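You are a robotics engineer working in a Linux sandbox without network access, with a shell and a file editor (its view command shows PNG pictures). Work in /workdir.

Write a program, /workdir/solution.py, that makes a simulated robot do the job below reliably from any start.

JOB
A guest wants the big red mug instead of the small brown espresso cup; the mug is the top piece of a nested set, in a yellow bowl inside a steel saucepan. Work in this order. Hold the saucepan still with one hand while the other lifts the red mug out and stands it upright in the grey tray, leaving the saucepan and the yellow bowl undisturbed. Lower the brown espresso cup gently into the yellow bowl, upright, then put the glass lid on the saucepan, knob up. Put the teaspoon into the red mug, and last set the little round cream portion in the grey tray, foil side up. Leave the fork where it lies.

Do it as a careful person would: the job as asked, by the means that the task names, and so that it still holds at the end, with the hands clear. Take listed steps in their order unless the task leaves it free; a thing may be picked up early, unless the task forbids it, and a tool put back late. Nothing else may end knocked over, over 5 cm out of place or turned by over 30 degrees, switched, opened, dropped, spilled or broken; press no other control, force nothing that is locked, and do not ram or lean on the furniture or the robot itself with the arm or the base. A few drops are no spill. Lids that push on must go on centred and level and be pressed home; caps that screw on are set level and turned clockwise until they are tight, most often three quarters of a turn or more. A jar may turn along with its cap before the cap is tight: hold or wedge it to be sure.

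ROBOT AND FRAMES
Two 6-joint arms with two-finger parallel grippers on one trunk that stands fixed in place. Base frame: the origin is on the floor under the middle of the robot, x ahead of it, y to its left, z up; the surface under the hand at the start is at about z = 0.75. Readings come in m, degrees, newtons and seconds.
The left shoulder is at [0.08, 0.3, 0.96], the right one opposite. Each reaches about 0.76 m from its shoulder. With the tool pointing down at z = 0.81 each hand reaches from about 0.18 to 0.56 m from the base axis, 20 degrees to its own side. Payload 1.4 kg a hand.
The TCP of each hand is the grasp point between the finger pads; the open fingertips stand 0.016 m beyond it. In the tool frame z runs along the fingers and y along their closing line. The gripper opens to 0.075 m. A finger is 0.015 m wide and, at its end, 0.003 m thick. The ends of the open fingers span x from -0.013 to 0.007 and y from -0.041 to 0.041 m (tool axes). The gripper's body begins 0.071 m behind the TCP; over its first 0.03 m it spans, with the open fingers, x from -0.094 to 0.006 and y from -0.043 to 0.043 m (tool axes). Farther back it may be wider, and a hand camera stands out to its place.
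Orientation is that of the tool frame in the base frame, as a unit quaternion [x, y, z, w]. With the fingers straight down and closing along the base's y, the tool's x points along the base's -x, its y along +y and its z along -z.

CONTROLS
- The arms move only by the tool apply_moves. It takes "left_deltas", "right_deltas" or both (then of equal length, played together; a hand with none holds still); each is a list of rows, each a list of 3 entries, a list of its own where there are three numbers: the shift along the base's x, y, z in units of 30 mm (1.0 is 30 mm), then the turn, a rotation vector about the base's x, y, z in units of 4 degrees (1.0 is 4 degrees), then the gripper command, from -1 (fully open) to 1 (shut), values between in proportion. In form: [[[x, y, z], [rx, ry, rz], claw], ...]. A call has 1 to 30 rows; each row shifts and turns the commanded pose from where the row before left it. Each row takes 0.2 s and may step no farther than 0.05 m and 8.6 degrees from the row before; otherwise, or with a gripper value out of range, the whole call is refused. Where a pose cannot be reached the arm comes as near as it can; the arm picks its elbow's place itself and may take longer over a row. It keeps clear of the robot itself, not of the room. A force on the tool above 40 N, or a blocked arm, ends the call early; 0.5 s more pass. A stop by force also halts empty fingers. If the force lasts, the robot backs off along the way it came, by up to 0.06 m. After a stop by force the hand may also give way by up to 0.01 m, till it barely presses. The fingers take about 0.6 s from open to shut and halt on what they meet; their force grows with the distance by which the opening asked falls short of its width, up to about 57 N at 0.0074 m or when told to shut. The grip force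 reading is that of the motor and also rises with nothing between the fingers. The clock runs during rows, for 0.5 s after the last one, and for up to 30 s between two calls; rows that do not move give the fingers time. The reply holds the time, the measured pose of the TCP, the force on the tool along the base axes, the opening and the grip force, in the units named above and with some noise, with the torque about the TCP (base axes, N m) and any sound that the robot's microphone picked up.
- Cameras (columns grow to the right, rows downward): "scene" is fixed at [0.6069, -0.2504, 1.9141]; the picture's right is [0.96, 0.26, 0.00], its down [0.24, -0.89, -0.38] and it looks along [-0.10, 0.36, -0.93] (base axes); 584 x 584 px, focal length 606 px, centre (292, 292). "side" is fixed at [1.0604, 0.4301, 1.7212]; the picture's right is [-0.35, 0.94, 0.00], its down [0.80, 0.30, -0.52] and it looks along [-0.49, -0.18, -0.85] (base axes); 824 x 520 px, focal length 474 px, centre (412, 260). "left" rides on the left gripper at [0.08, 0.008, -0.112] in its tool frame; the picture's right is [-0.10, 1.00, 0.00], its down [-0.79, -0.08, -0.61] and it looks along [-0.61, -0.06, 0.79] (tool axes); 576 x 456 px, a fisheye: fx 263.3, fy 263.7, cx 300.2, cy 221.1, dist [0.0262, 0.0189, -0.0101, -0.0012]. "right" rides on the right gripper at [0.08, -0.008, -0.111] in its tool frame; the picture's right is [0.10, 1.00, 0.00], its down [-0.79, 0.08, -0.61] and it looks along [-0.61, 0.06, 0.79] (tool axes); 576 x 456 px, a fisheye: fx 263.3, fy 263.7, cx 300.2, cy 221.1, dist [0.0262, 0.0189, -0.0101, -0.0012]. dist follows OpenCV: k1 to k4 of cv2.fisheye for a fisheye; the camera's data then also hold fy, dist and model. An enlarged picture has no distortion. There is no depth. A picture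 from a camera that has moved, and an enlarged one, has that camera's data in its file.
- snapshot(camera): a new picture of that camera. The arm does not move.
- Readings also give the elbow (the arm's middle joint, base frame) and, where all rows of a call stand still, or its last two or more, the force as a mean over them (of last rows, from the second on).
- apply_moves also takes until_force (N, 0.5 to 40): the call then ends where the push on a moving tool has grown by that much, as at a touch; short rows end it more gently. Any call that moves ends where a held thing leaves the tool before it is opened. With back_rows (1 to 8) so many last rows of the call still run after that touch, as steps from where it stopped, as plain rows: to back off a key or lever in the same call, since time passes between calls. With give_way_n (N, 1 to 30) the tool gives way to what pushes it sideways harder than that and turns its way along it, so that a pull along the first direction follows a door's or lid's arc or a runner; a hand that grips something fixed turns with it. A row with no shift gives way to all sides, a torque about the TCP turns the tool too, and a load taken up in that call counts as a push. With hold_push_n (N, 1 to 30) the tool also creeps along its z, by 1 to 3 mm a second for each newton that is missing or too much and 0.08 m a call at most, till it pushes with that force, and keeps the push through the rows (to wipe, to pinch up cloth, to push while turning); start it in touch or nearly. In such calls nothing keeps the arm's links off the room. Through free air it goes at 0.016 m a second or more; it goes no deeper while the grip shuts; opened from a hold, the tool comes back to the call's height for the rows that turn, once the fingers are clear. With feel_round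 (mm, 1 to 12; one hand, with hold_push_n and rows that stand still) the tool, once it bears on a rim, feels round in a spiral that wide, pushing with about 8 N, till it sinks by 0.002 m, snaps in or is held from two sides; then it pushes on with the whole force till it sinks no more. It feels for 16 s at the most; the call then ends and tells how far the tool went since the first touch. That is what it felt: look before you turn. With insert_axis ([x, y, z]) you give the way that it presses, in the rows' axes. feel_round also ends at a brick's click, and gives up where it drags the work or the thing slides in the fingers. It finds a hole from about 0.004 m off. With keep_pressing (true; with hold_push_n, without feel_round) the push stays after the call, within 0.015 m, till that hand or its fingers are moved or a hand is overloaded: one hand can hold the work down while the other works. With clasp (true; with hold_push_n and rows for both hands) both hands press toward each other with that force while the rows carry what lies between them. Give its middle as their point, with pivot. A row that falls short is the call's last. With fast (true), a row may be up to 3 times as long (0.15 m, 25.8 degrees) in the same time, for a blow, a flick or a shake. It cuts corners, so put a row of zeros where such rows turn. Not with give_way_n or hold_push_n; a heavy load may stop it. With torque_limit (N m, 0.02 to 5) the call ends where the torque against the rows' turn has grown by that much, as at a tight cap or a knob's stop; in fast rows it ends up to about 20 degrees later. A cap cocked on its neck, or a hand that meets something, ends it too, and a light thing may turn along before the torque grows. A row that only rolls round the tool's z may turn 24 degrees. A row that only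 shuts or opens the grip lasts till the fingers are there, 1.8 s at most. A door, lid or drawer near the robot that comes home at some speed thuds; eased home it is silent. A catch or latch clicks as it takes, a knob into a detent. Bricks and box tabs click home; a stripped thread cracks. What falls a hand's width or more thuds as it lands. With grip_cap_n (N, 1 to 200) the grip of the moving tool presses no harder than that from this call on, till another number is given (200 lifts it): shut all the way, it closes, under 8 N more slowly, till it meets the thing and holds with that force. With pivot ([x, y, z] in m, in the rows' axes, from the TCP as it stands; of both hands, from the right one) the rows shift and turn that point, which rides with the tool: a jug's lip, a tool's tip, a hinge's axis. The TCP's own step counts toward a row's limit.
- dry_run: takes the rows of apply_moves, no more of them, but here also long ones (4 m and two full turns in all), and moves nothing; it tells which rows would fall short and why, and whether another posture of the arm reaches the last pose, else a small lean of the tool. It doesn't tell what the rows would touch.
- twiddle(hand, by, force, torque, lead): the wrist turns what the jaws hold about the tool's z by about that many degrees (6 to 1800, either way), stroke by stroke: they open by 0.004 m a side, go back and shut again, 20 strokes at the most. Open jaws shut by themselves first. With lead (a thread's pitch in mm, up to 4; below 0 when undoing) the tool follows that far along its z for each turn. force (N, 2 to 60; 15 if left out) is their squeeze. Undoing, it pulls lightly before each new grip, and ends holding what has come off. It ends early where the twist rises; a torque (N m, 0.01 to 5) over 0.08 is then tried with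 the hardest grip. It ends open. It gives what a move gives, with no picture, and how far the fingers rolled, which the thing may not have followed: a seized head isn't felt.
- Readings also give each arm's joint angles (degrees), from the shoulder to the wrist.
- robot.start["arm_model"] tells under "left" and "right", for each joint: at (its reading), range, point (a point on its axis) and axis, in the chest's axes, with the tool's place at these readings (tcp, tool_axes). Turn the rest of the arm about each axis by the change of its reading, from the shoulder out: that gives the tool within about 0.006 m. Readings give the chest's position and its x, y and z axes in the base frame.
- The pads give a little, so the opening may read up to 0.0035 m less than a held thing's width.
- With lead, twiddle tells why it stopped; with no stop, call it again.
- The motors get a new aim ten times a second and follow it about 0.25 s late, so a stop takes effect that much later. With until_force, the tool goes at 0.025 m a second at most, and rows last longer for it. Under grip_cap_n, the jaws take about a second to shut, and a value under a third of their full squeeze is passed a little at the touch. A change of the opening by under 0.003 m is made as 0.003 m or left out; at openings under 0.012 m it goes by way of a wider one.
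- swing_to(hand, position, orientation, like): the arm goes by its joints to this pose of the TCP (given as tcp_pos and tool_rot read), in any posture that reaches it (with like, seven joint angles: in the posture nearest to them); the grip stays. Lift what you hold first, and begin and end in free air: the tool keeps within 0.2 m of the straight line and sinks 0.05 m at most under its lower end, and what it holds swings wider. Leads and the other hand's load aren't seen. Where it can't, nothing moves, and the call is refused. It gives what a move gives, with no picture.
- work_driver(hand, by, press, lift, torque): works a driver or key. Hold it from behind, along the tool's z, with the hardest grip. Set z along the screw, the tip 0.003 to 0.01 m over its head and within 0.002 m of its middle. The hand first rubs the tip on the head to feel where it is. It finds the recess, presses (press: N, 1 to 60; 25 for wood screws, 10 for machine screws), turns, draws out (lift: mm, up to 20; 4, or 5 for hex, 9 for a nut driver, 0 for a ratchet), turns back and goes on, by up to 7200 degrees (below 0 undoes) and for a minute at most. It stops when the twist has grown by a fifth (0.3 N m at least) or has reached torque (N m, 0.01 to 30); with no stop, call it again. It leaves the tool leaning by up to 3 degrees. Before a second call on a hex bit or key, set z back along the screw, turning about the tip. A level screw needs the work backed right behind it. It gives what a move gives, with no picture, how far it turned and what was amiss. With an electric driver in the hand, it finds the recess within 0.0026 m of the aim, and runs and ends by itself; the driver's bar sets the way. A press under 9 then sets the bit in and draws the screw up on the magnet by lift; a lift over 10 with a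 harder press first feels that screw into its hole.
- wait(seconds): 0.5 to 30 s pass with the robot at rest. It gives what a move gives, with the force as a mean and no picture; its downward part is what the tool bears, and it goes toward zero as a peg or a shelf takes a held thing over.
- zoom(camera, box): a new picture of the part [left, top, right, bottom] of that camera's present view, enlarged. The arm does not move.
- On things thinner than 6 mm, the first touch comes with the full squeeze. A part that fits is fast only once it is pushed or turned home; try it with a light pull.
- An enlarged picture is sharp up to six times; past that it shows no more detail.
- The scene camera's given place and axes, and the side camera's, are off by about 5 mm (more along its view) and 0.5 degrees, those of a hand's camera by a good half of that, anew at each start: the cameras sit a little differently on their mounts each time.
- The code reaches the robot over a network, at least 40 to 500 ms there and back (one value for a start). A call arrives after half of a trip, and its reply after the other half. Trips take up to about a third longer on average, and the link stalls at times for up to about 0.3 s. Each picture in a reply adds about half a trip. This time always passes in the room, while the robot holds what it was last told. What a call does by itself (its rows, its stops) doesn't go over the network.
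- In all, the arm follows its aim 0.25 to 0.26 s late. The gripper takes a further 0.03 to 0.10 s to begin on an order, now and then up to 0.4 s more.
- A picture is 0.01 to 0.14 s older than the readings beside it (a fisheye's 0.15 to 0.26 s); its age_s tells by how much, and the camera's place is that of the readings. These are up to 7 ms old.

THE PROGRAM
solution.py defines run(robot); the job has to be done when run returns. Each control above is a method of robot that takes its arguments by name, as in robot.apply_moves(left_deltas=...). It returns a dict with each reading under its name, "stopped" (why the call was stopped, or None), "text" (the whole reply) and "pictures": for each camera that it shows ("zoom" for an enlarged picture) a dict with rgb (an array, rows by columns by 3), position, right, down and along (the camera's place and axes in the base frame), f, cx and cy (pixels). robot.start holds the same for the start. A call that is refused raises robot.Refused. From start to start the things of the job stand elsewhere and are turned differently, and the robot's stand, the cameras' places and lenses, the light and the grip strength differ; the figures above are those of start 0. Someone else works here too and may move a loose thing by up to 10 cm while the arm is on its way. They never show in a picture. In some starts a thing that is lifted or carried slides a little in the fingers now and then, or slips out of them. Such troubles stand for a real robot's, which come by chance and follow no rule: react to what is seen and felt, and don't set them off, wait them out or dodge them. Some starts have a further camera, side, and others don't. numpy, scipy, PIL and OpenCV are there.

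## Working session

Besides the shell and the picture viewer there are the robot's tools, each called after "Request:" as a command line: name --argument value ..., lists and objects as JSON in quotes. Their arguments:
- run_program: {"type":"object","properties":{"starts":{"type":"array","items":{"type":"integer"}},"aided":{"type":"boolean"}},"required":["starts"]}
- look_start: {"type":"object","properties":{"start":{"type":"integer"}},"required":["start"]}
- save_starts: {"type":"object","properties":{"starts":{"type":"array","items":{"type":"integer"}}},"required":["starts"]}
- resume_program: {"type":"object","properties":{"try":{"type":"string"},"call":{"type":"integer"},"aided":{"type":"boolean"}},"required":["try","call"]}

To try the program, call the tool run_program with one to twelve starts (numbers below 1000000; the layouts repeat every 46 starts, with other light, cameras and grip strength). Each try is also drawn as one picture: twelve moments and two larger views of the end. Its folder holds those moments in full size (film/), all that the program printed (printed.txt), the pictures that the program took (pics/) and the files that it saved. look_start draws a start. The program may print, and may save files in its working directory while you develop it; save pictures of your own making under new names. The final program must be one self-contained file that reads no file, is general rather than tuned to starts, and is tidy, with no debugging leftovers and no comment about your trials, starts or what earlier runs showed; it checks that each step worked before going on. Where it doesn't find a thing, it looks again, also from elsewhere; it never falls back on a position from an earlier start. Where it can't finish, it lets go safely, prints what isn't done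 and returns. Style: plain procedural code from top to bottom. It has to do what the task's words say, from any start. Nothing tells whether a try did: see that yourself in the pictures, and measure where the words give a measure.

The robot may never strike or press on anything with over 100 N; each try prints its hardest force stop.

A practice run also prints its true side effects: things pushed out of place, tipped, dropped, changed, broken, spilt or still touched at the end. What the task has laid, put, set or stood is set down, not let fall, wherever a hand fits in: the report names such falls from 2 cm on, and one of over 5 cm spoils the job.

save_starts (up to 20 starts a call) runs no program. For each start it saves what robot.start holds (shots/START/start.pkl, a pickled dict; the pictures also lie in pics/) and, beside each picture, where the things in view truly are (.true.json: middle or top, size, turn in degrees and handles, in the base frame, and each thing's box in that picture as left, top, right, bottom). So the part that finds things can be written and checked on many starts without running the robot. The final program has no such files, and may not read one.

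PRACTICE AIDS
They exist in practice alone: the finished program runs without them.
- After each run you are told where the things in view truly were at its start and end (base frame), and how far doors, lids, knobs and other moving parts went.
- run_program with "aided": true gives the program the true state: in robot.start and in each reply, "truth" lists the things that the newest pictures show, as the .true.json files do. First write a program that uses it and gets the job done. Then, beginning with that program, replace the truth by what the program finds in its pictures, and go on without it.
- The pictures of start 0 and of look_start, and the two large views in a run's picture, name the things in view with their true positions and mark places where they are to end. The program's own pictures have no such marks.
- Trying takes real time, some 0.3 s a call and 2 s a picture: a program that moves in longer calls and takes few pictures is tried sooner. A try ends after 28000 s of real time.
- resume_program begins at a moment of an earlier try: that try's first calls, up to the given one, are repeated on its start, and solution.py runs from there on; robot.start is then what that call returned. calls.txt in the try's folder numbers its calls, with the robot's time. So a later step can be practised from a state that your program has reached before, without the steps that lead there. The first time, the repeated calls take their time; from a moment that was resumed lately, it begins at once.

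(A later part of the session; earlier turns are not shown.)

```bash
cd /workdir; wc -l dev/*.py; cat dev/p1_base.py
```

```text
    6 dev/build.py
   67 dev/dbg.py
   11 dev/env.py
   14 dev/grid.py
   74 dev/gt.py
   72 dev/kin.py
   67 dev/lib.py
    2 dev/logs.py
    9 dev/mont.py
   67 dev/mot0.py
  146 dev/p1_base.py
  131 dev/p2_move.py
  201 dev/p3_see.py
  200 dev/p3b_find.py
  164 dev/p4_plan.py
   56 dev/p5_grips.py
  207 dev/p6_job.py
   15 dev/tab.py
   37 dev/x_dry.py
   15 dev/x_lift.py
 1561 total
"""Swap the red mug for the espresso cup in the nested set, then serve spoon and cream.

The fixed cameras find the things; each hand's own camera then guides the last centimetres.
Poses are 4 x 4 matrices in the base frame, lengths are in metres.
"""
import cv2
import numpy as np
from scipy.spatial.transform import Rotation

TABLE = 0.75
OPEN = 0.075
SIDE = {'left': 1, 'right': -1}

NOW = {}       # the newest readings
HAND = {}      # what is known of each hand: its aim, its errors, what it holds
THING = {}     # pose of each thing that has been found
ROBOT = None


class Trouble(Exception):
    """A step went wrong and has to be begun again."""


# ---------------------------------------------------------------- geometry

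def shift(x=0., y=0., z=0.):
    x, y, z = np.broadcast_arrays(x, y, z)
    T = np.tile(np.eye(4), x.shape + (1, 1))
    T[..., :3, 3] = np.stack([x, y, z], -1)
    return T


def turn(vector):
    vector = np.asarray(vector, float)
    T = np.tile(np.eye(4), vector.shape[:-1] + (1, 1))
    T[..., :3, :3] = Rotation.from_rotvec(vector.reshape(-1, 3)).as_matrix().reshape(vector.shape + (3,))
    return T


def pose_of(position, quaternion):
    return shift(*position) @ turn(Rotation.from_quat(quaternion).as_rotvec())


def spin(axis, degrees):
    return turn(np.multiply.outer(np.radians(degrees), np.eye(3)['xyz'.index(axis)]))


def nudge(T, by):
    """T shifted by the first three numbers and turned about its own origin by the last three."""
    by = np.asarray(by, float)
    moved = turn(by[..., 3:]) @ T
    moved[..., :3, 3] = T[..., :3, 3] + by[..., :3]
    return moved


def gap(A, B):
    """The six numbers that nudge A to B."""
    R = B[..., :3, :3] @ np.swapaxes(A[..., :3, :3], -1, -2)
    vector = Rotation.from_matrix(R.reshape(-1, 3, 3)).as_rotvec().reshape(R.shape[:-1])
    return np.concatenate([B[..., :3, 3] - A[..., :3, 3], vector], -1)


def apply(T, points):
    return points @ np.swapaxes(T[..., :3, :3], -1, -2) + T[..., None, :3, 3]


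def length(v):
    return np.linalg.norm(v, axis=-1)


def tilt(T):
    return np.degrees(np.arccos(np.clip(T[..., 2, 2], -1, 1)))


def heading(T):
    return np.degrees(np.arctan2(T[..., 1, 0], T[..., 0, 0]))


def levelled(T):
    axis = np.cross(T[..., :3, 2], [0, 0, 1])
    axis = axis * (np.radians(tilt(T)) / (length(axis) + 1e-12))[..., None]
    return nudge(T, np.concatenate([0 * axis, axis], -1))


def combos(*values):
    return [v.ravel() for v in np.meshgrid(*values, indexing='ij')]


def ring(radius, z, count=72):
    a = np.arange(count) * 2 * np.pi / count
    return np.c_[radius * np.cos(a), radius * np.sin(a), np.full(count, z)]


def pointing(towards, pitch):
    """Tool axes with the fingers swung from straight down by pitch toward a compass direction."""
    return spin('z', towards) @ spin('y', 180 - np.asarray(pitch, float))


# ---------------------------------------------------------------- arm model
# Joints: bearing, shoulder, elbow, wrist pitch, wrist yaw, roll.

SHOULDER_OUT, UPPER_ARM, FOREARM, WRIST = .02, .264, .2522, .074
WRIST_TO_TCP = np.array([.044, 0, .1664])
LOWEST = np.radians([-140, -88, 6, -74.2, -88, -118])
HIGHEST = np.radians([140, 118, 161, 101.8, 88, 118])


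def arm_base(hand):
    return np.array([.06, .3 * SIDE[hand], .96])


def arm_points(hand, q):
    """Shoulder, elbow, wrist joint and wrist centre."""
    lean = np.cumsum(q[..., 1:4], -1)
    links = np.array([UPPER_ARM, FOREARM, WRIST])
    zero = 0 * lean[..., :1]
    out = SHOULDER_OUT + np.cumsum(np.concatenate([zero, links * np.sin(lean)], -1), -1)
    up = np.cumsum(np.concatenate([zero, links * np.cos(lean)], -1), -1)
    return arm_base(hand) + np.stack([out * np.cos(q[..., :1]), out * np.sin(q[..., :1]), up], -1)


def forward(hand, q):
    d = np.degrees(q)
    T = spin('z', d[..., 0]) @ spin('y', d[..., 1:4].sum(-1)) @ spin('x', d[..., 4]) @ spin('z', d[..., 5])
    T[..., :3, 3] = arm_points(hand, q)[..., 3, :] + T[..., :3, :3] @ WRIST_TO_TCP
    return T


def inverse(hand, T):
    """Joint angles for tool poses, and how far (radians) they are from the nearest limit."""
    R = T[..., :3, :3]
    centre = T[..., :3, 3] - R @ WRIST_TO_TCP - arm_base(hand)
    bearing = np.arctan2(centre[..., 1], centre[..., 0])
    c, s = np.cos(bearing)[..., None], np.sin(bearing)[..., None]
    ahead, across = c * R[..., 0, :] + s * R[..., 1, :], c * R[..., 1, :] - s * R[..., 0, :]
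    lean = np.arctan2(ahead[..., 2], R[..., 2, 2]) % (2 * np.pi)
    out = length(centre[..., :2]) - SHOULDER_OUT - WRIST * np.sin(lean)
    up = centre[..., 2] - WRIST * np.cos(lean)
    cosine = (out ** 2 + up ** 2 - UPPER_ARM ** 2 - FOREARM ** 2) / (2 * UPPER_ARM * FOREARM)
    elbow = np.arccos(np.clip(cosine, -1, np.cos(LOWEST[2])))
    shoulder = np.arctan2(out, up) - np.arctan2(FOREARM * np.sin(elbow), UPPER_ARM + FOREARM * np.cos(elbow))
    q = np.stack([bearing, shoulder, elbow, lean - shoulder - elbow, -np.arcsin(np.clip(across[..., 2], -1, 1)),
                  np.arctan2(across[..., 0], across[..., 1])], -1)
    spare = np.minimum(q - LOWEST, HIGHEST - q)
    spare[..., 2] = np.minimum(HIGHEST[2] - elbow, 1.2 * (np.cos(LOWEST[2]) - cosine))
    return q, spare.min(-1)
```

```bash
cd /workdir; cat dev/p2_move.py; cat dev/p3_see.py
```

```text
# ---------------------------------------------------------------- moving
# The joints are soft and stick, so the aim leads each joint by its friction and by the sag of the load.

SOFTNESS = np.array([0, 1 / 80, 1 / 65, 1 / 15, 0, 0])    # radians per N m
PLAY = .17    # degrees by which the first joint trails its motor


def call(control, **arguments):
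    reply = getattr(ROBOT, control)(**arguments)
    NOW.update(reply)
    dbg_call(control, arguments, reply)  # DBG
    return reply


def motor_pose(hand):
    return pose_of(NOW[hand + '_tcp_pos'], NOW[hand + '_tool_rot'])


def reading(hand):
    base = arm_base(hand)
    return shift(*base) @ spin('z', -PLAY * HAND[hand]['way'][0]) @ shift(*-base) @ motor_pose(hand)


def corrected(hand, T):
    """A tool pose as read, corrected by what the hand's camera has shown."""
    return shift(*HAND[hand]['offset']) @ T @ HAND[hand]['twist']


def tool(hand):
    return corrected(hand, reading(hand))


def as_read(hand, T):
    return shift(*-HAND[hand]['offset']) @ T @ HAND[hand]['twist'].T


def opening(hand):
    return NOW[hand + '_gripper_width']


def wake(hand):
    HAND[hand] = dict(aim=motor_pose(hand), bias=np.zeros(6), way=np.zeros(6), claw=-1., load=0.,
                      offset=np.zeros(3), twist=np.eye(4), mount=np.eye(4), holds=None, grip=None)


def sag(hand, q, load):
    """How far each joint gives under a load (N) at the tool."""
    out = length(arm_points(hand, q)[..., :2] - arm_base(hand)[:2])
    lever = np.zeros_like(q)
    lever[..., 1:4] = length(forward(hand, q)[..., None, :2, 3] - arm_base(hand)[:2]) - out[..., :3]
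    return SOFTNESS * lever * np.asarray(load)[..., None]


def lead(hand, q, way, load):
    """How far each joint's aim must lie beyond the angle that it is to reach."""
    reach = length(forward(hand, q)[..., :2, 3] - arm_base(hand)[:2])
    friction = np.radians([.17 + PLAY, .2, .25, .17, .25, .22]) + np.multiply.outer(reach, np.radians([0, .8, 0, 0, 0, 0]))
    return friction * way - sag(hand, q, load)


def drive(hand, path, free=True, load=None, **options):
    """Play a path, one pose a row. In free air the error that is left goes into the next aim."""
    h = HAND[hand]
    wanted = as_read(hand, path)
    q = np.clip(inverse(hand, wanted)[0], LOWEST, HIGHEST)
    last = inverse(hand, reading(hand))[0]
    ways = []
    for k in range(len(q)):
        ahead = q[min(k + 1, len(q) - 1)] - last
        moving = np.abs(ahead) > 8e-4
        h['way'] = np.where(moving, np.sign(ahead), h['way'])
        last = np.where(moving, q[k], last)
        ways.append(h['way'])
    loads = np.linspace(h['load'], h['load'] if load is None else load, len(q) + 1)[1:]
    h['load'] = loads[-1]
    biased = np.clip(inverse(hand, nudge(wanted, h['bias']))[0], LOWEST, HIGHEST)
    rows = []
    for aim in forward(hand, np.clip(biased + lead(hand, q, np.array(ways), loads), LOWEST, HIGHEST)):
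        step = gap(h['aim'], aim)
        parts = int(max(length(step[:3]) / .048, length(step[3:]) / .145)) + 1
        rows += [[(step[:3] / parts / .03).tolist(), (np.degrees(step[3:]) / parts / 4).tolist(), h['claw']]] * parts
        h['aim'] = aim
    for first in range(0, len(rows), 30):
        reply = call('apply_moves', **{hand + '_deltas': rows[first:first + 30]}, **options)
        if reply['stopped'] or any('out of reach' in key for key in reply):
            h.update(aim=motor_pose(hand), bias=np.zeros(6))
            if reply['stopped']:
                h['way'] = np.zeros(6)
                raise Trouble(reply['stopped'])
            h['aim'] = forward(hand, inverse(hand, reading(hand))[0] + lead(hand, q[-1], h['way'], h['load']))
            return
    miss = gap(reading(hand), forward(hand, q[-1]))
    dbg_drive(hand, len(rows), miss, free)  # DBG
    if free:
        h['bias'] = np.clip(h['bias'] + miss, [-.03] * 3 + [-.08] * 3, [.03] * 3 + [.08] * 3)


def eased(distance, angle, step):
    """Fractions of a move, row by row, that begin and end slowly."""
    rows = int(np.ceil(1.4 * max(distance / step, angle / (4 * step)))) + 1
    return .5 - .5 * np.cos(np.pi * np.arange(1, rows + 1) / rows)


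def line(start, end, step):
    whole = gap(start, end)
    return nudge(start, np.outer(eased(length(whole[:3]), length(whole[3:]), step), whole))


def settle(hand, target, within):
    for _ in range(4):
        miss = gap(tool(hand), target)
        if length(miss[:3]) < within and length(miss[3:]) < 15 * within:
            return
        drive(hand, line(tool(hand), target, .006))
        if length(gap(tool(hand), target)[:3]) > max(.012, within):
            raise Trouble('the %s hand does not get where it is sent' % hand)


def glide(hand, target, step=.012, within=.002):
    """Go straight to a pose through free air."""
    drive(hand, line(tool(hand), target, step))
    settle(hand, target, within)


def set_jaws(hand, width, force=200):
    h = HAND[hand]
    h['claw'] = float(np.clip(1 - 2 * width / OPEN, -1, 1))
    call('apply_moves', **{hand + '_deltas': [[[0, 0, 0], [0, 0, 0], h['claw']]]}, grip_cap_n=force)
    dbg('jaws', hand, width, opening(hand), NOW[hand + '_grasp_force'])  # DBG


# ---------------------------------------------------------------- fitting outlines to pictures
# Each thing's frame has its origin on its underside and its x along its handle (the spoon's: toward its bowl).
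# A shape is a list of parts. A part is a set of points, whose outline in the picture is an edge of a given tone.

TONES = {'dark': (-.33, -.33, -.33), 'red': (1, -1.2, 0), 'grey': (-.8, 0, 1), 'yellow': (.4, .6, -1.3), 'any': None}


def part(points, tone, solid=True, keep=lambda p, eye: p[:, 0] < 9):
    return np.array(points, float), tone, solid, keep


def mirrored(half):
    return np.r_[half, np.array(half)[::-1] * [1, -1, 1]]


def rings(*profile):
    return np.concatenate([ring(radius, z) for radius, z in profile])


def facing(points, eye):
    """1 for points of a round thing on the eye's side, -1 on the far side; more the higher the eye is."""
    return points[:, :2] @ eye[:2] / length(points[:, :2]) / length(eye[:2]) + 1.5 * eye[2] / length(eye)


def rectangle(x, y, z):
    return mirrored([(x, y - .006, z), (x - .006, y, z), (.006 - x, y, z), (-x, y - .006, z)])


FINGER = np.array([(-.04, .0375, -.034), (-.022, .0375, -.004), (-.008, .0375, .0095), (.004, .0375, .012),
                   (.004, .0405, .0158), (.004, .042, .011), (.004, .0437, .004), (.004, .0455, -.005),
                   (.004, .048, -.013), (.004, .051, -.021), (.004, .056, -.032), (.004, .0595, -.042),
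                   (.004, .063, -.056)])
PAN_HANDLE = mirrored([(.1, .0085, .078), (.15, .01, .083), (.2, .0113, .087), (.243, .012, .092), (.252, .008, .093),
                       (.256, .002, .093)])
SPOON_HANDLE = mirrored([(.023, .003, .005), (-.0595, .0075, .002), (-.0645, .0035, .002)])
SHAPES = {
    'fingers': [part(FINGER * [1, side, 1], 'dark', False, lambda p, eye: (p[:, 0] > .003) | (np.abs(p[:, 0] + .022) < .008))
                for side in (1, -1)],
    'pan': [part(ring(.0885, .0915), 'any'), part(PAN_HANDLE, 'any', False, lambda p, eye: p[:, 0] > .115)],
    'bowl': [part(ring(.068, .06), 'any')],
    'mug': [part(rings((.0396, .094), (.0396, .04)), 'red', keep=lambda p, eye: p[:, 2] > .06),
            part(ring(.0358, .095), 'any', keep=lambda p, eye: p[:, 2] < eye[2] - .02)],
    'cup': [part(ring(.032, .0595), 'dark'), part(ring(.029, .06), 'dark')],
    'lid': [part(rings((.0803, 0), (.088, .0095), (.09, .0115)), 'any',
                 keep=lambda p, eye: ((p[:, 2] < 1e-4) | (p[:, 2] > .009)) & (facing(p, eye) > -.4)),
            part(ring(.081, .0135), 'any', keep=lambda p, eye: facing(p, eye) > .2),
            part(rings((.012, .058), (.0185, .0565), (.0203, .054), (.019, .051), (.011, .044)), 'dark',
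                 keep=lambda p, eye: p[:, 2] > .048)],
    'cream': [part(rings((.0208, .019), (.0145, .001)), 'dark')],
    'spoon': [part(SPOON_HANDLE, 'any', False, lambda p, eye: p[:, 0] < .018),
              part(ring(1, .008) * [.0205, .0135, 1] + [.044, 0, 0], 'any')],
    'tray': [part(rectangle(.102, .1125, .028), 'grey')],
}


def as_view(picture):
    """A picture with its camera's pose and lens."""
    T = shift(*picture['position'])
    T[:3, :3] = Rotation.from_matrix(np.c_[picture['right'], picture['down'], picture['along']]).as_matrix()
    rgb = np.asarray(picture['rgb'], np.float32)
    return dict(T=T, rgb=rgb, focal=np.array([picture['f'], picture.get('fy', picture['f'])]),
                centre=np.array([picture['cx'], picture['cy']]) - .5, seen=np.ones(rgb.shape[:2], np.uint8),
                dist=picture['dist'] if picture.get('model') == 'fisheye' else None)


def project(view, points):
    local = (points - view['T'][:3, 3]) @ view['T'][:3, :3]
    if view['dist'] is None:
        return view['centre'] + view['focal'] * local[..., :2] / np.maximum(local[..., 2:], 1e-3)
    off = np.hypot(local[..., :1], local[..., 1:2]) + 1e-9
    angle = np.arctan2(off, local[..., 2:])
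    bent = angle * np.polyval([*view['dist'][::-1], 1], np.minimum(angle * angle, 1.6))
    return view['centre'] + view['focal'] * local[..., :2] * (bent / off)


def sample(image, pixels):
    pixels = np.clip(pixels, -9, 9999).astype(np.float32)
    return cv2.remap(image, pixels[..., 0], pixels[..., 1], cv2.INTER_LINEAR)


def outline(points, eye):
    """The points that bound a convex solid as seen from eye, in order."""
    ahead = points.mean(0) - eye
    flat = (points - eye) @ np.linalg.svd(ahead[None])[2][1:].T / ((points - eye) @ ahead)[:, None]
    return points[cv2.convexHull(flat.astype(np.float32), returnPoints=False)[:, 0]]


def spaced(corners, spacing):
    loop = np.r_[corners, corners[:1]]
    run = np.r_[0, np.cumsum(length(np.diff(loop, axis=0)))]
    return np.stack([np.interp(np.arange(0, run[-1], spacing), run, axis) for axis in loop.T], -1)


def hide(view, T, points):
    """Mark what a convex solid covers in the picture."""
    edge = spaced(outline(apply(T, points), view['T'][:3, 3]), .005)
    edge = [np.clip(project(view, edge), -3000, 3000).astype(np.int32)]
    cv2.fillPoly(view['seen'], edge, 0)
    cv2.polylines(view['seen'], edge, True, 0, 7)


def trace(view, name, T, count):
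    """Points spread over the shape's outline, with their outward normals in the picture and their tones."""
    eye = apply(np.linalg.inv(T), view['T'][None, :3, 3])[0]
    found = []
    for corners, tone, solid, keep in SHAPES[name]:
        points = spaced(outline(corners, eye) if solid else corners, .0005)
        pixels = project(view, apply(T, points))
        along = np.roll(pixels, -1, 0) - np.roll(pixels, 1, 0)
        normals = along[:, ::-1] * [1, -1] / (length(along)[:, None] + 1e-9)
        normals *= np.sign(((pixels - pixels.mean(0)) * normals).sum())
        found.append((points, normals, np.full(len(points), tone), length(along) * keep(points, eye)))
    points, normals, tones, extent = (np.concatenate(column) for column in zip(*found))
    chosen = np.searchsorted(np.cumsum(extent), (np.arange(count) + .5) / count * extent.sum())
    return points[chosen], normals[chosen], tones[chosen]


def contrast(step, tone):
    """How much a change of colour, from outside to inside, looks like an edge of this tone."""
    if TONES[tone] is not None:
        return np.maximum(step @ np.float32(TONES[tone]), 0)
    mean = step.mean(-1, keepdims=True)
    return np.sqrt(mean[..., 0] ** 2 + 2 * ((step - mean) ** 2).sum(-1))


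def edge_maps(view, tones, directions):
    """For each tone and each of 16 outward directions, how clear an edge there is at each pixel."""
    smooth = cv2.GaussianBlur(view['rgb'], (0, 0), 1.)
    level = smooth.mean(-1, keepdims=True) + 25
    dx, dy = (cv2.Sobel(smooth, -1, *order) / (-3 * level) for order in ((1, 0), (0, 1)))
    maps = {}
    for tone, k in set(zip(tones, directions)):
        c, s = float(np.cos(k * np.pi / 8)), float(np.sin(k * np.pi / 8))
        clear = np.maximum(contrast(c * dx + s * dy, tone) - contrast(s * dx - c * dy, 'any'), 0)
        maps[tone, k] = clear / (clear + .08)
    return maps


def sensitivity(view, T, points, normals, sigma):
    """Pixels that each outline point moves outward for one sigma of each of the pose's six numbers."""
    moved = project(view, apply(nudge(T, np.diag(sigma) * .01), points)) - project(view, apply(T, points))
    return (moved * normals).sum(-1).T * 100


def search(view, name, guess, sigma):
    """The likeliest offsets (in sigmas) from the guess, found by trying many and improving the best."""
    points, normals, tones = trace(view, name, guess, 80)
    directions = np.round(np.arctan2(normals[:, 1], normals[:, 0]) * 8 / np.pi).astype(int) % 16
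    maps = edge_maps(view, tones, directions)
    J = sensitivity(view, guess, points, normals, sigma)
    chance = np.random.default_rng(0)
    crowd = np.r_[np.zeros((1, 6)), chance.normal(size=(9000, 6))][:, None]
    for blur, stride in ((4, 5), (3, 3), (2, 2), (1, 1.2), (1, 0)):
        pixels = project(view, apply(nudge(guess, crowd.reshape(-1, 6) * sigma), points))
        seen = sample(view['seen'], pixels)
        score = 0
        for (tone, k), clear in maps.items():
            these = (tones == tone) & (directions == k)
            spread = cv2.blur(cv2.dilate(clear, np.ones((2 * blur - 1,) * 2)), (2 * blur - 1,) * 2)
            score = score + (sample(spread, pixels[:, these]) * seen[:, these]).sum(1)
        score = (score + .25 * (1 - seen).sum(1)) / len(points)
        score = score.reshape(crowd.shape[:2]) - .006 * (crowd ** 2).sum(-1)
        best = crowd[np.arange(len(crowd)), score.argmax(1)][np.argsort(-score.max(1))[:40]]
        scatter = np.linalg.inv(J.T @ J / len(J) / (stride / 2 + 1e-6) ** 2 + 4 * np.eye(6))
        crowd = best[:, None] + np.r_[np.zeros((1, 6)), chance.normal(size=(50, 6)) @ np.linalg.cholesky(scatter).T]
    return best


def refine(view, name, guess, sigma, offset):
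    """Draw the outline onto the nearest edges. Returns the pose and the share of the outline that lies on one."""
    smooth = cv2.GaussianBlur(view['rgb'], (0, 0), .8)
    across = np.arange(-6, 6.01, .5)
    for reach in (3, 3, 2, 2, 1.5, 1.5, 1.5):
        T = nudge(guess, offset * sigma)
        points, normals, tones = trace(view, name, T, 200)
        pixels = project(view, apply(T, points))[:, None] + normals[:, None] * across[:, None]
        seen = sample(view['seen'], pixels)[:, 6:-6].min(1) > 0
        colours = sample(smooth, pixels)
        steps = (colours[:, :-4] - colours[:, 4:]) / (colours.mean((1, 2), keepdims=True) + 25)
        strength = np.zeros(steps.shape[:2])
        for tone in set(tones):
            strength[tones == tone] = contrast(steps[tones == tone], tone)
        before, here, after = strength[:, :-2], strength[:, 1:-1], strength[:, 2:]
        peaks = (here >= before) & (here > after)
        places = across[3:-3] + .25 * peaks * (before - after) / np.minimum(before - 2 * here + after, -1e-9)
        choice = np.arange(len(points)), (peaks * here * np.exp(-.5 * (places / reach) ** 2)).argmax(1)
        miss, clear = places[choice], (peaks * here)[choice]
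        weight = seen * clear / (clear + .05) / (1 + (2 * miss / reach) ** 2) * 80 / len(points)
        J = sensitivity(view, T, points, normals, sigma)
        offset = offset + np.linalg.solve(J.T * weight @ J + np.eye(6), J.T * weight @ miss - offset)
    good = seen * np.clip(clear / .05, 0, 1) * np.clip(2 - np.abs(miss) / .8, 0, 1)
    dbg_fit(view, name, pixels[:, 12], seen, good, miss)  # DBG
    return nudge(guess, offset * sigma), good.sum() / max(seen.sum(), .4 * len(seen))


def fit(view, name, guess, across, height, lean, yaw):
    """The pose of a shape near a guess that may be off by these amounts (m, m, degrees, degrees), and its quality."""
    sigma = np.r_[across, across, height, np.radians([lean, lean, yaw])]
    return refine(view, name, guess, sigma, search(view, name, guess, sigma)[0])
```

```bash
cd /workdir; cat dev/p3b_find.py; cat dev/p4_plan.py
```

```text
# ---------------------------------------------------------------- looking with a hand's camera

BULK = {
    'mug': rings((.04, 0), (.04, .095)), 'cup': rings((.024, 0), (.032, .03), (.032, .06)),
    'lid': rings((.081, 0), (.091, .012), (.06, .024)), 'cream': rings((.015, 0), (.021, .019)),
    'spoon': mirrored([(-.065, .008, .002), (.065, .014, .008)]),
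}
HAS_YAW = ('pan', 'spoon', 'tray')


def hide_hand(view, T, width):
    """Mark what the fingers and the gripper's body cover."""
    for side in (1, -1):
        finger = [(.004, 0, .016), (.004, .003, .016), (-.008, 0, .014), (-.09, 0, -.066), (.004, 0, -.07),
                  (.004, .026, -.05), (.004, .028, -.07)]
        hide(view, T, (np.array(finger) + [0, width / 2, 0]) * [1, side, 1])
    hide(view, T, np.c_[tuple(combos([-.09, .008], [-.06, .06], [-.062, -.1]))])
    hide(view, T, np.c_[tuple(combos([-.07, -.012], [-.035, .035], [-.1, -.2]))])


def hand_view(hand, picture, but=None):
    """A hand camera's picture, placed by the corrected tool pose, with the hand and what it holds masked."""
    view, h = as_view(picture), HAND[hand]
    view['T'] = tool(hand) @ h['mount'] @ np.linalg.inv(motor_pose(hand)) @ view['T']
    if view['dist'] is not None:
        view['seen'] = cv2.circle(0 * view['seen'], tuple(int(c) for c in view['centre']), 282, 1, -1)
    hide_hand(view, tool(hand), opening(hand))
    if h['holds'] in BULK and h['holds'] != but:
        hide(view, carried(hand), BULK[h['holds']])
    return view


def carried(hand):
    return tool(hand) @ np.linalg.inv(HAND[hand]['grip'])


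def gauge_mount(hand, picture):
    """Find how the camera really sits, from the outline of the open fingers."""
    found, quality = fit(as_view(picture), 'fingers', motor_pose(hand), .003, .003, .3, .3)
    dbg('mount', hand, np.round(gap(motor_pose(hand), found)[:3] * 1e3, 1), quality)  # DBG
    if quality > .6:
        HAND[hand]['mount'] = np.linalg.inv(found) @ motor_pose(hand)
    return quality > .6


def glance(hand):
    return call('snapshot', camera=hand)['pictures'][hand]


def locate(hand, picture, name, doubt):
    """Correct the hand's pose, which may be off by doubt (m), from a thing that it sees. Returns the correction."""
    found, quality = fit(hand_view(hand, picture), name, THING[name], doubt, .75 * doubt, 200 * doubt + .4,
                         (250 * doubt + 1) * (name in HAS_YAW))
    before = tool(hand)
    dbg_look(hand, name, picture, THING[name], found, quality, doubt)  # DBG
    if quality < .5:
        raise Trouble('the %s hand does not see the %s where it was' % (hand, name))
    really = THING[name] @ np.linalg.inv(found) @ before
    HAND[hand]['offset'] = really[:3, 3] - reading(hand)[:3, 3]
    HAND[hand]['twist'] = np.linalg.inv(shift(*HAND[hand]['offset']) @ reading(hand)) @ really
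    return length(gap(THING[name], found)[:3])


def in_sight(hand, tools, name):
    """The share of a thing's top that the hand's camera has in its picture, above the gripper, at these poses."""
    start = ROBOT.start
    view = as_view(start['pictures'][hand])
    first = pose_of(start[hand + '_tcp_pos'], start[hand + '_tool_rot'])
    points = apply(first @ np.linalg.inv(tools) @ THING[name], SHAPES[name][-1 if name == 'mug' else 0][0])
    across, down = np.moveaxis(project(view, points) - view['centre'], -1, 0)
    return ((np.hypot(across, down) < 260) & (down > -200) & (down < 90)).mean(-1)


def check_hold(hand, picture, doubt):
    """Find how the held thing sits in the fingers."""
    name = HAND[hand]['holds']
    found, quality = fit(hand_view(hand, picture, name), name, carried(hand), doubt, doubt, 1000 * doubt,
                         1000 * doubt * (name in HAS_YAW))
    dbg_look(hand, name, picture, carried(hand), found, quality, -doubt)  # DBG
    if quality > .5:
        HAND[hand]['grip'] = np.linalg.inv(found) @ tool(hand)
    return quality > .5


# ---------------------------------------------------------------- looking with the fixed cameras

def zoom_on(camera, centre, size):
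    """An enlarged view of a fixed camera, size (m) wide, with the hands masked."""
    whole = as_view(ROBOT.start['pictures'][camera])
    middle = project(whole, centre)
    half = whole['focal'][0] * size / 2 / length(centre - whole['T'][:3, 3])
    corner = np.clip(middle - half, 0, np.array(whole['rgb'].shape[1::-1]) - 2 * half)
    box = [int(edge) for edge in np.r_[corner, corner + 2 * half]]
    view = as_view(call('zoom', camera=camera, box=box)['pictures']['zoom'])
    for hand in SIDE:
        hide_hand(view, tool(hand), opening(hand))
        joints = arm_points(hand, inverse(hand, tool(hand))[0])
        for k in range(3):
            hide(view, np.eye(4), (joints[k:k + 2, None] + ring(.045, 0, 8)).reshape(-1, 3))
    return view


def on_level(view, T, z, top):
    """The pose slid along the line of sight to its top (m above its origin) until its origin is at the height z."""
    ray = apply(T, np.array([[0, 0, top]]))[0] - view['T'][:3, 3]
    return shift(*ray * (z - T[2, 3]) / ray[2]) @ T


def from_above(hand, doubt):
    """Correct the hand's place from where the scene camera sees what it holds."""
    name, guess = HAND[hand]['holds'], carried(hand)
    view = zoom_on('scene', guess[:3, 3], .3)
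    found, quality = fit(view, name, guess, doubt, .003, 1.5, 0)
    found = on_level(view, found, guess[2, 3], {'mug': .095, 'lid': .012}[name])
    dbg_look(hand, name, None, guess, found, quality, doubt)  # DBG
    if quality > .5:
        HAND[hand]['offset'] += gap(guess, found)[:3]
    return quality > .5


PLAN_STEP = .002
PLAN_X, PLAN_Y = np.arange(.12, 1., PLAN_STEP), np.arange(-.55, .78, PLAN_STEP)
TOPS = {'pan': .09, 'mug': .095, 'tray': .02, 'cup': .06, 'lid': .055, 'spoon': .004, 'cream': .019}


def plan_view(view, z):
    """The picture laid flat on the level z, in colours relative to the table's."""
    x, y = np.meshgrid(PLAN_X, PLAN_Y, indexing='ij')
    flat = sample(view['rgb'], project(view, np.stack([x, y, 0 * x + z], -1)))
    middle = flat[(x > .3) & (x < .85) & (np.abs(y - .1) < .4) & (flat.max(-1) > 0)]
    return flat / np.median(middle, 0)


def ramp(value, low, high):
    return np.clip((value - low) / (high - low), 0, 1).astype(np.float32)


def band(image, inner, outer):
    """Mean of an image over a ring around each pixel."""
    reach = np.arange(-int(outer / PLAN_STEP), int(outer / PLAN_STEP) + 1) * PLAN_STEP
    radius = np.hypot(reach, reach[:, None])
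    mask = np.float32((radius >= inner) & (radius <= outer))
    return cv2.filter2D(image, -1, mask / mask.sum())


def best_turned(image, parts, margin, turns):
    """How well a flat shape with a free margin matches at each pixel, and at which of the turns."""
    scores = []
    for yaw in turns:
        mask = np.zeros((101, 101), np.float32)
        for points, *_ in parts:
            corners = (apply(spin('z', yaw), points)[:, 1::-1] / PLAN_STEP + 50) * 16
            cv2.fillPoly(mask, [corners.astype(np.int32)], 1, shift=4)
        around = cv2.dilate(mask, np.ones((margin, margin))) - cv2.dilate(mask, np.ones((3, 3)))
        scores.append(cv2.filter2D(image, -1, mask / mask.sum() - around / around.sum()))
    return np.max(scores, 0), turns[np.argmax(scores, 0)]


def colours(flat):
    """How red, black, brown, grey, yellow, wooden and steely each pixel is, from 0 to 1."""
    red, green, blue = np.moveaxis(flat + .02, -1, 0)
    light, warm, cool = (red + green + blue) / 3, (red - green) / (red + green), (blue - red) / (blue + red)
    usual = cv2.medianBlur(np.uint8(np.clip(flat * 150, 0, 255)), 17) / np.float32(150) + .02
    greener = green / usual[..., 1] - red / usual[..., 0]
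    darker = 1 - light / usual.mean(-1)
    return dict(red=ramp(warm, .25, .4) * ramp(red, .15, .3), black=ramp(light, .6, .35),
                brown=ramp(warm, .06, .16) * ramp(light, .95, .75) * ramp(light, .15, .3),
                grey=ramp(cool, .05, .12) * ramp(light, .35, .5),
                yellow=ramp((green - blue) / (green + blue), .2, .4),
                wood=ramp(light, .55, .75) * ramp(np.abs(warm), .1, .05),
                steel=ramp(greener, .0, .07) * ramp(light, .2, .3) + ramp(darker, .05, .3) * ramp(greener, -.04, .0))


def spot(view, name, z):
    """Poses at which the colours of a picture suggest a thing that stands on the level z, the likeliest first."""
    c = colours(plan_view(view, z + TOPS[name]))
    yaw = np.zeros(c['red'].shape)
    if name == 'mug':
        score = band(c['red'], 0, .04)
    elif name == 'pan':
        score = band(1 - c['wood'], .07, .086) * band(c['wood'], .094, .11) + band(c['yellow'], 0, .07)
    elif name == 'cup':
        score = band(c['black'], 0, .03) * band(1 - c['black'], .038, .06) * band(1 - c['red'], 0, .03)
    elif name == 'lid':
        score = band(c['black'], 0, .018) * band(1 - c['black'], .024, .04) * band(1 - c['brown'], 0, .018)
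    elif name == 'cream':
        score = band(c['brown'], 0, .02) * band(1 - c['brown'], .025, .04) * band(1 - c['red'], 0, .04)
    elif name == 'tray':
        score = band(c['grey'], 0, .115) - band(c['grey'], .16, .18)
    else:
        score, yaw = best_turned(c['steel'], SHAPES[name], 11, np.arange(0, 360, 8))
    poses = []
    for _ in range(4):
        i, j = np.unravel_index(score.argmax(), score.shape)
        poses.append(shift(PLAN_X[i], PLAN_Y[j], z) @ spin('z', yaw[i, j]))
        dbg_spot(score[i, j])  # DBG
        score[np.hypot(PLAN_X[:, None] - PLAN_X[i], PLAN_Y - PLAN_Y[j]) < .04] = -9
    return poses


# ---------------------------------------------------------------- planning
# Each thing's frame has its origin under its axis and its x along its handle.
# For keeping clear, a thing is a few upright walls: from, to, radius of the ring, half thickness, height.

TRAY_CORNERS = [(.098, .108), (-.098, .108), (-.098, -.108), (.098, -.108)]
WALLS = {
    'pan': [((0, 0), (0, 0), .086, .004, .093), ((.09, 0), (.245, 0), 0, .012, .097)],
    'mug': [((0, 0), (0, 0), .037, .003, .095), ((.045, 0), (.07, 0), 0, .008, .085)],
    'cup': [((0, 0), (0, 0), .029, .002, .06), ((.035, 0), (.052, 0), 0, .005, .055)],
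    'lid': [((0, 0), (0, 0), 0, .021, .058), ((0, 0), (0, 0), 0, .09, .012), ((0, 0), (0, 0), 0, .05, .026)],
    'cream': [((0, 0), (0, 0), 0, .021, .019)],
    'spoon': [((-.06, 0), (.055, 0), 0, .012, .009)],
    'tray': [(TRAY_CORNERS[k - 1], TRAY_CORNERS[k], 0, .005, .028) for k in range(4)],
}

OUTLINE = {
    'mug': np.r_[ring(.039, 0, 8), [(.078, 0, .035), (.06, 0, .02)]],
    'cup': np.r_[ring(.024, 0, 8), ring(.031, .035, 8), [(.057, 0, .035)]],
    'lid': ring(.09, 0, 16),
    'cream': ring(.02, 0, 8),
    'spoon': np.array([(.064, 0, .007), (.04, .013, .005), (.04, -.013, .005), (0, 0, .005)]),
}


JAWS = {'pan': .05, 'mug': .03, 'cup': OPEN, 'lid': OPEN, 'spoon': .03, 'cream': .06}    # opening before the grip
DESCENT = {'mug': (.075, .04), 'cup': (.125, .08, .035), 'lid': (.06, .035), 'spoon': (.125, .08, .04),
           'cream': (.08, .04)}    # heights over the goal at which to look


def hand_balls(width):
    """Centres (tool frame) and radii of balls that fill the hand, the fingertips first."""
    y = width / 2
    finger = [(-.003, y + .002, .011, .004), (-.002, y + .005, -.012, .006), (-.024, y + .005, -.012, .006),
              (-.002, y + .012, -.04, .01), (-.05, y + .012, -.04, .01),
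              (-.004, y + .018, -.064, .013), (-.082, y + .018, -.064, .013),
              (-.017, .021, -.09, .026), (-.07, .021, -.09, .026)]
    rest = [(-.044, 0, -.135, .035), (-.044, 0, -.18, .042), (.04, 0, -.115, .01), (.08, 0, -.112, .018)]
    balls = np.array([(x, side * y, z, r) for x, y, z, r in finger for side in (1, -1)] + rest)
    return balls[:, :3], balls[:, 3]


def room(points, radii, skip=()):
    """Least distance of each set of balls from the platform and the things (skip names things or single walls)."""
    x, y, z = np.moveaxis(points, -1, 0)
    apart = [(np.maximum(x - .175, np.abs(y) - .425), z - .89)]
    for name, T in THING.items():
        for k, (a, b, radius, thick, height) in enumerate(WALLS.get(name, [])):
            if name in skip or (name, k) in skip:
                continue
            a, b = apply(T, np.array([(*a, height), (*b, height)]))
            dx, dy = b[:2] - a[:2]
            along = np.clip(((x - a[0]) * dx + (y - a[1]) * dy) / (dx * dx + dy * dy + 1e-12), 0, 1)
            across = np.abs(np.hypot(x - a[0] - along * dx, y - a[1] - along * dy) - radius) - thick
            apart.append((across, z - max(a[2], b[2])))
    distance = np.min([np.where((across > 0) & (above > 0), np.hypot(across, above), np.maximum(across, above))
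                       for across, above in apart], 0)
    return (distance - radii).min(-1)


def hand_room(hand, tools, width, skip=()):
    """Least distance of hand and forearm from the things, the table and the other hand."""
    centres, radii = hand_balls(width)
    arm = arm_points(hand, inverse(hand, tools)[0])
    points = np.concatenate([apply(tools, centres), arm[..., 2:3, :], arm[..., 1:3, :].mean(-2, keepdims=True)], -2)
    radii = np.r_[radii, .04, .04]
    other = 'left' if hand == 'right' else 'right'
    least = np.minimum(room(points, radii, skip), (points[..., 6:, 2] - radii[6:]).min(-1) - TABLE)
    if HAND[other]['holds']:
        centres, sizes = hand_balls(opening(other))
        between = length(points[..., None, :] - apply(tool(other), centres)) - sizes - radii[:, None]
        least = np.minimum(least, between.min((-1, -2)) - .015)
    return least


def merit(hand, tools, width, skip=(), lift=.05):
    """Up to 1 for tool poses with a straight wrist, far from obstacles and joint limits; -9 for useless ones."""
    q, spare = inverse(hand, as_read(hand, tools))
    spare = np.minimum(spare, inverse(hand, as_read(hand, shift(z=lift) @ tools))[1])
    usable = spare > 0
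    space = np.zeros(spare.shape)
    space[usable] = hand_room(hand, tools[usable], width, skip)
    value = np.minimum(np.tanh(np.abs(space) / .015), np.tanh(np.abs(spare) / .15))
    return np.where(usable & (space > 0), value - .3 * q[..., 4] ** 2 - .06 * q[..., 5] ** 2, -9.)


def pick_merit(hand, name, grips):
    return merit(hand, THING[name] @ grips, JAWS[name], [(name, int(name == 'pan'))], .035)


def place_merit(hand, name, tools):
    return merit(hand, tools, JAWS[name], [name], DESCENT[name][0])


def shortlist(hand, name, grips, grip_cost, goals, goal_cost):
    """The grips (tool poses in the thing's frame) that suit the pick, each with its cost up to the best goal."""
    good = np.argsort(grip_cost - pick_merit(hand, name, grips))[:150]
    places = place_merit(hand, name, goals[:, None] @ grips[good]) - goal_cost[:, None]
    return grips[good], grip_cost[good] - places.max(0)


def crossing(hand, start, end, upright):
    """Path between two raised poses along which the joints turn evenly and a held thing stays upright."""
    q0, q1 = np.clip(inverse(hand, as_read(hand, np.array([start, end])))[0], LOWEST, HIGHEST)
    sweep = length(gap(start, end)[:3]) + .1 * abs(q1[0] - q0[0])
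    part = eased(sweep, .8 * np.abs(q1 - q0).max(), .02 if upright is not None else .03)
    path = corrected(hand, forward(hand, q0 + np.outer(part, q1 - q0)))
    path[:, 2, 3] = start[2, 3] + part * (end[2, 3] - start[2, 3])
    if upright is not None:
        thing = path @ np.linalg.inv(upright)
        path = nudge(path, gap(thing, levelled(thing)) * (np.minimum(4 * part * (1 - part) * 3, 1))[:, None])
    return path


def clearance(hand, tools):
    """Least distance of the arm and of what it holds from everything else."""
    name = HAND[hand]['holds']
    space = np.minimum(hand_room(hand, tools, opening(hand), [name]), tools[..., 2, 3] - TABLE - .03)
    if name:
        points = apply(tools @ np.linalg.inv(HAND[hand]['grip']), OUTLINE[name])
        space = np.min([space, room(points, 0, [name]), points[..., 2].min(-1) - TABLE], 0)
    return space


def lookout(hand, hover, name):
    """The pose nearest to hover from which the hand's camera sees a thing."""
    dip, back, up = combos(np.radians(np.arange(0, 61, 10)), np.arange(0, .16, .03), [0, .03, .06])
    x, y = (hover[:2, 3] - arm_base(hand)[:2]) / length(hover[:2, 3] - arm_base(hand)[:2])
    poses = nudge(hover, np.c_[-back * x, -back * y, up, -dip * y, dip * x, 0 * up])
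    value = 4 * in_sight(hand, poses, name) - .6 * dip - 3 * (back + up)
    value += np.minimum(50 * clearance(hand, poses), 2) + np.minimum(20 * inverse(hand, as_read(hand, poses))[1], 1)
    return poses[value.argmax()]


def travel(hand, target, within=.004, margin=.045):
    """Go up as far as needed, across and down to a pose."""
    h = HAND[hand]
    name, start = h['holds'], tool(hand)
    for height in np.arange(min(start[2, 3], target[2, 3]), 1.08, .015):
        high = [shift(z=max(0., height - T[2, 3])) @ T for T in (start, target)]
        across = crossing(hand, *high, h['grip'] if name and name != 'spoon' else None)
        fine = np.concatenate([across, nudge(across[:-1], gap(across[:-1], across[1:]) / 2), high[:1]])
        space = clearance(hand, fine).min()
        if space > margin:
            break
    dbg('travel', hand, 'height %.3f space %.3f' % (height, space))  # DBG
    up = line(start, high[0], .02)[:None if high[0][2, 3] > start[2, 3] else 0]
    drive(hand, np.concatenate([up, across]))
    if high[1][2, 3] > target[2, 3]:
        drive(hand, line(high[1], target, .02))
    settle(hand, target, within)


def park(hand):
    """Swing the arm out to its side, clear of the table and of the fixed cameras' view."""
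    place = shift(*(arm_base(hand) + [.03, .36 * SIDE[hand], .02])) @ pointing(85 * SIDE[hand], 30)
    if length(gap(tool(hand), place)[:3]) > .05:
        travel(hand, place, within=.03)


def backed(T, back, up):
    """A tool pose drawn back along the fingers and raised."""
    return shift(z=up) @ T @ shift(z=-back)
```

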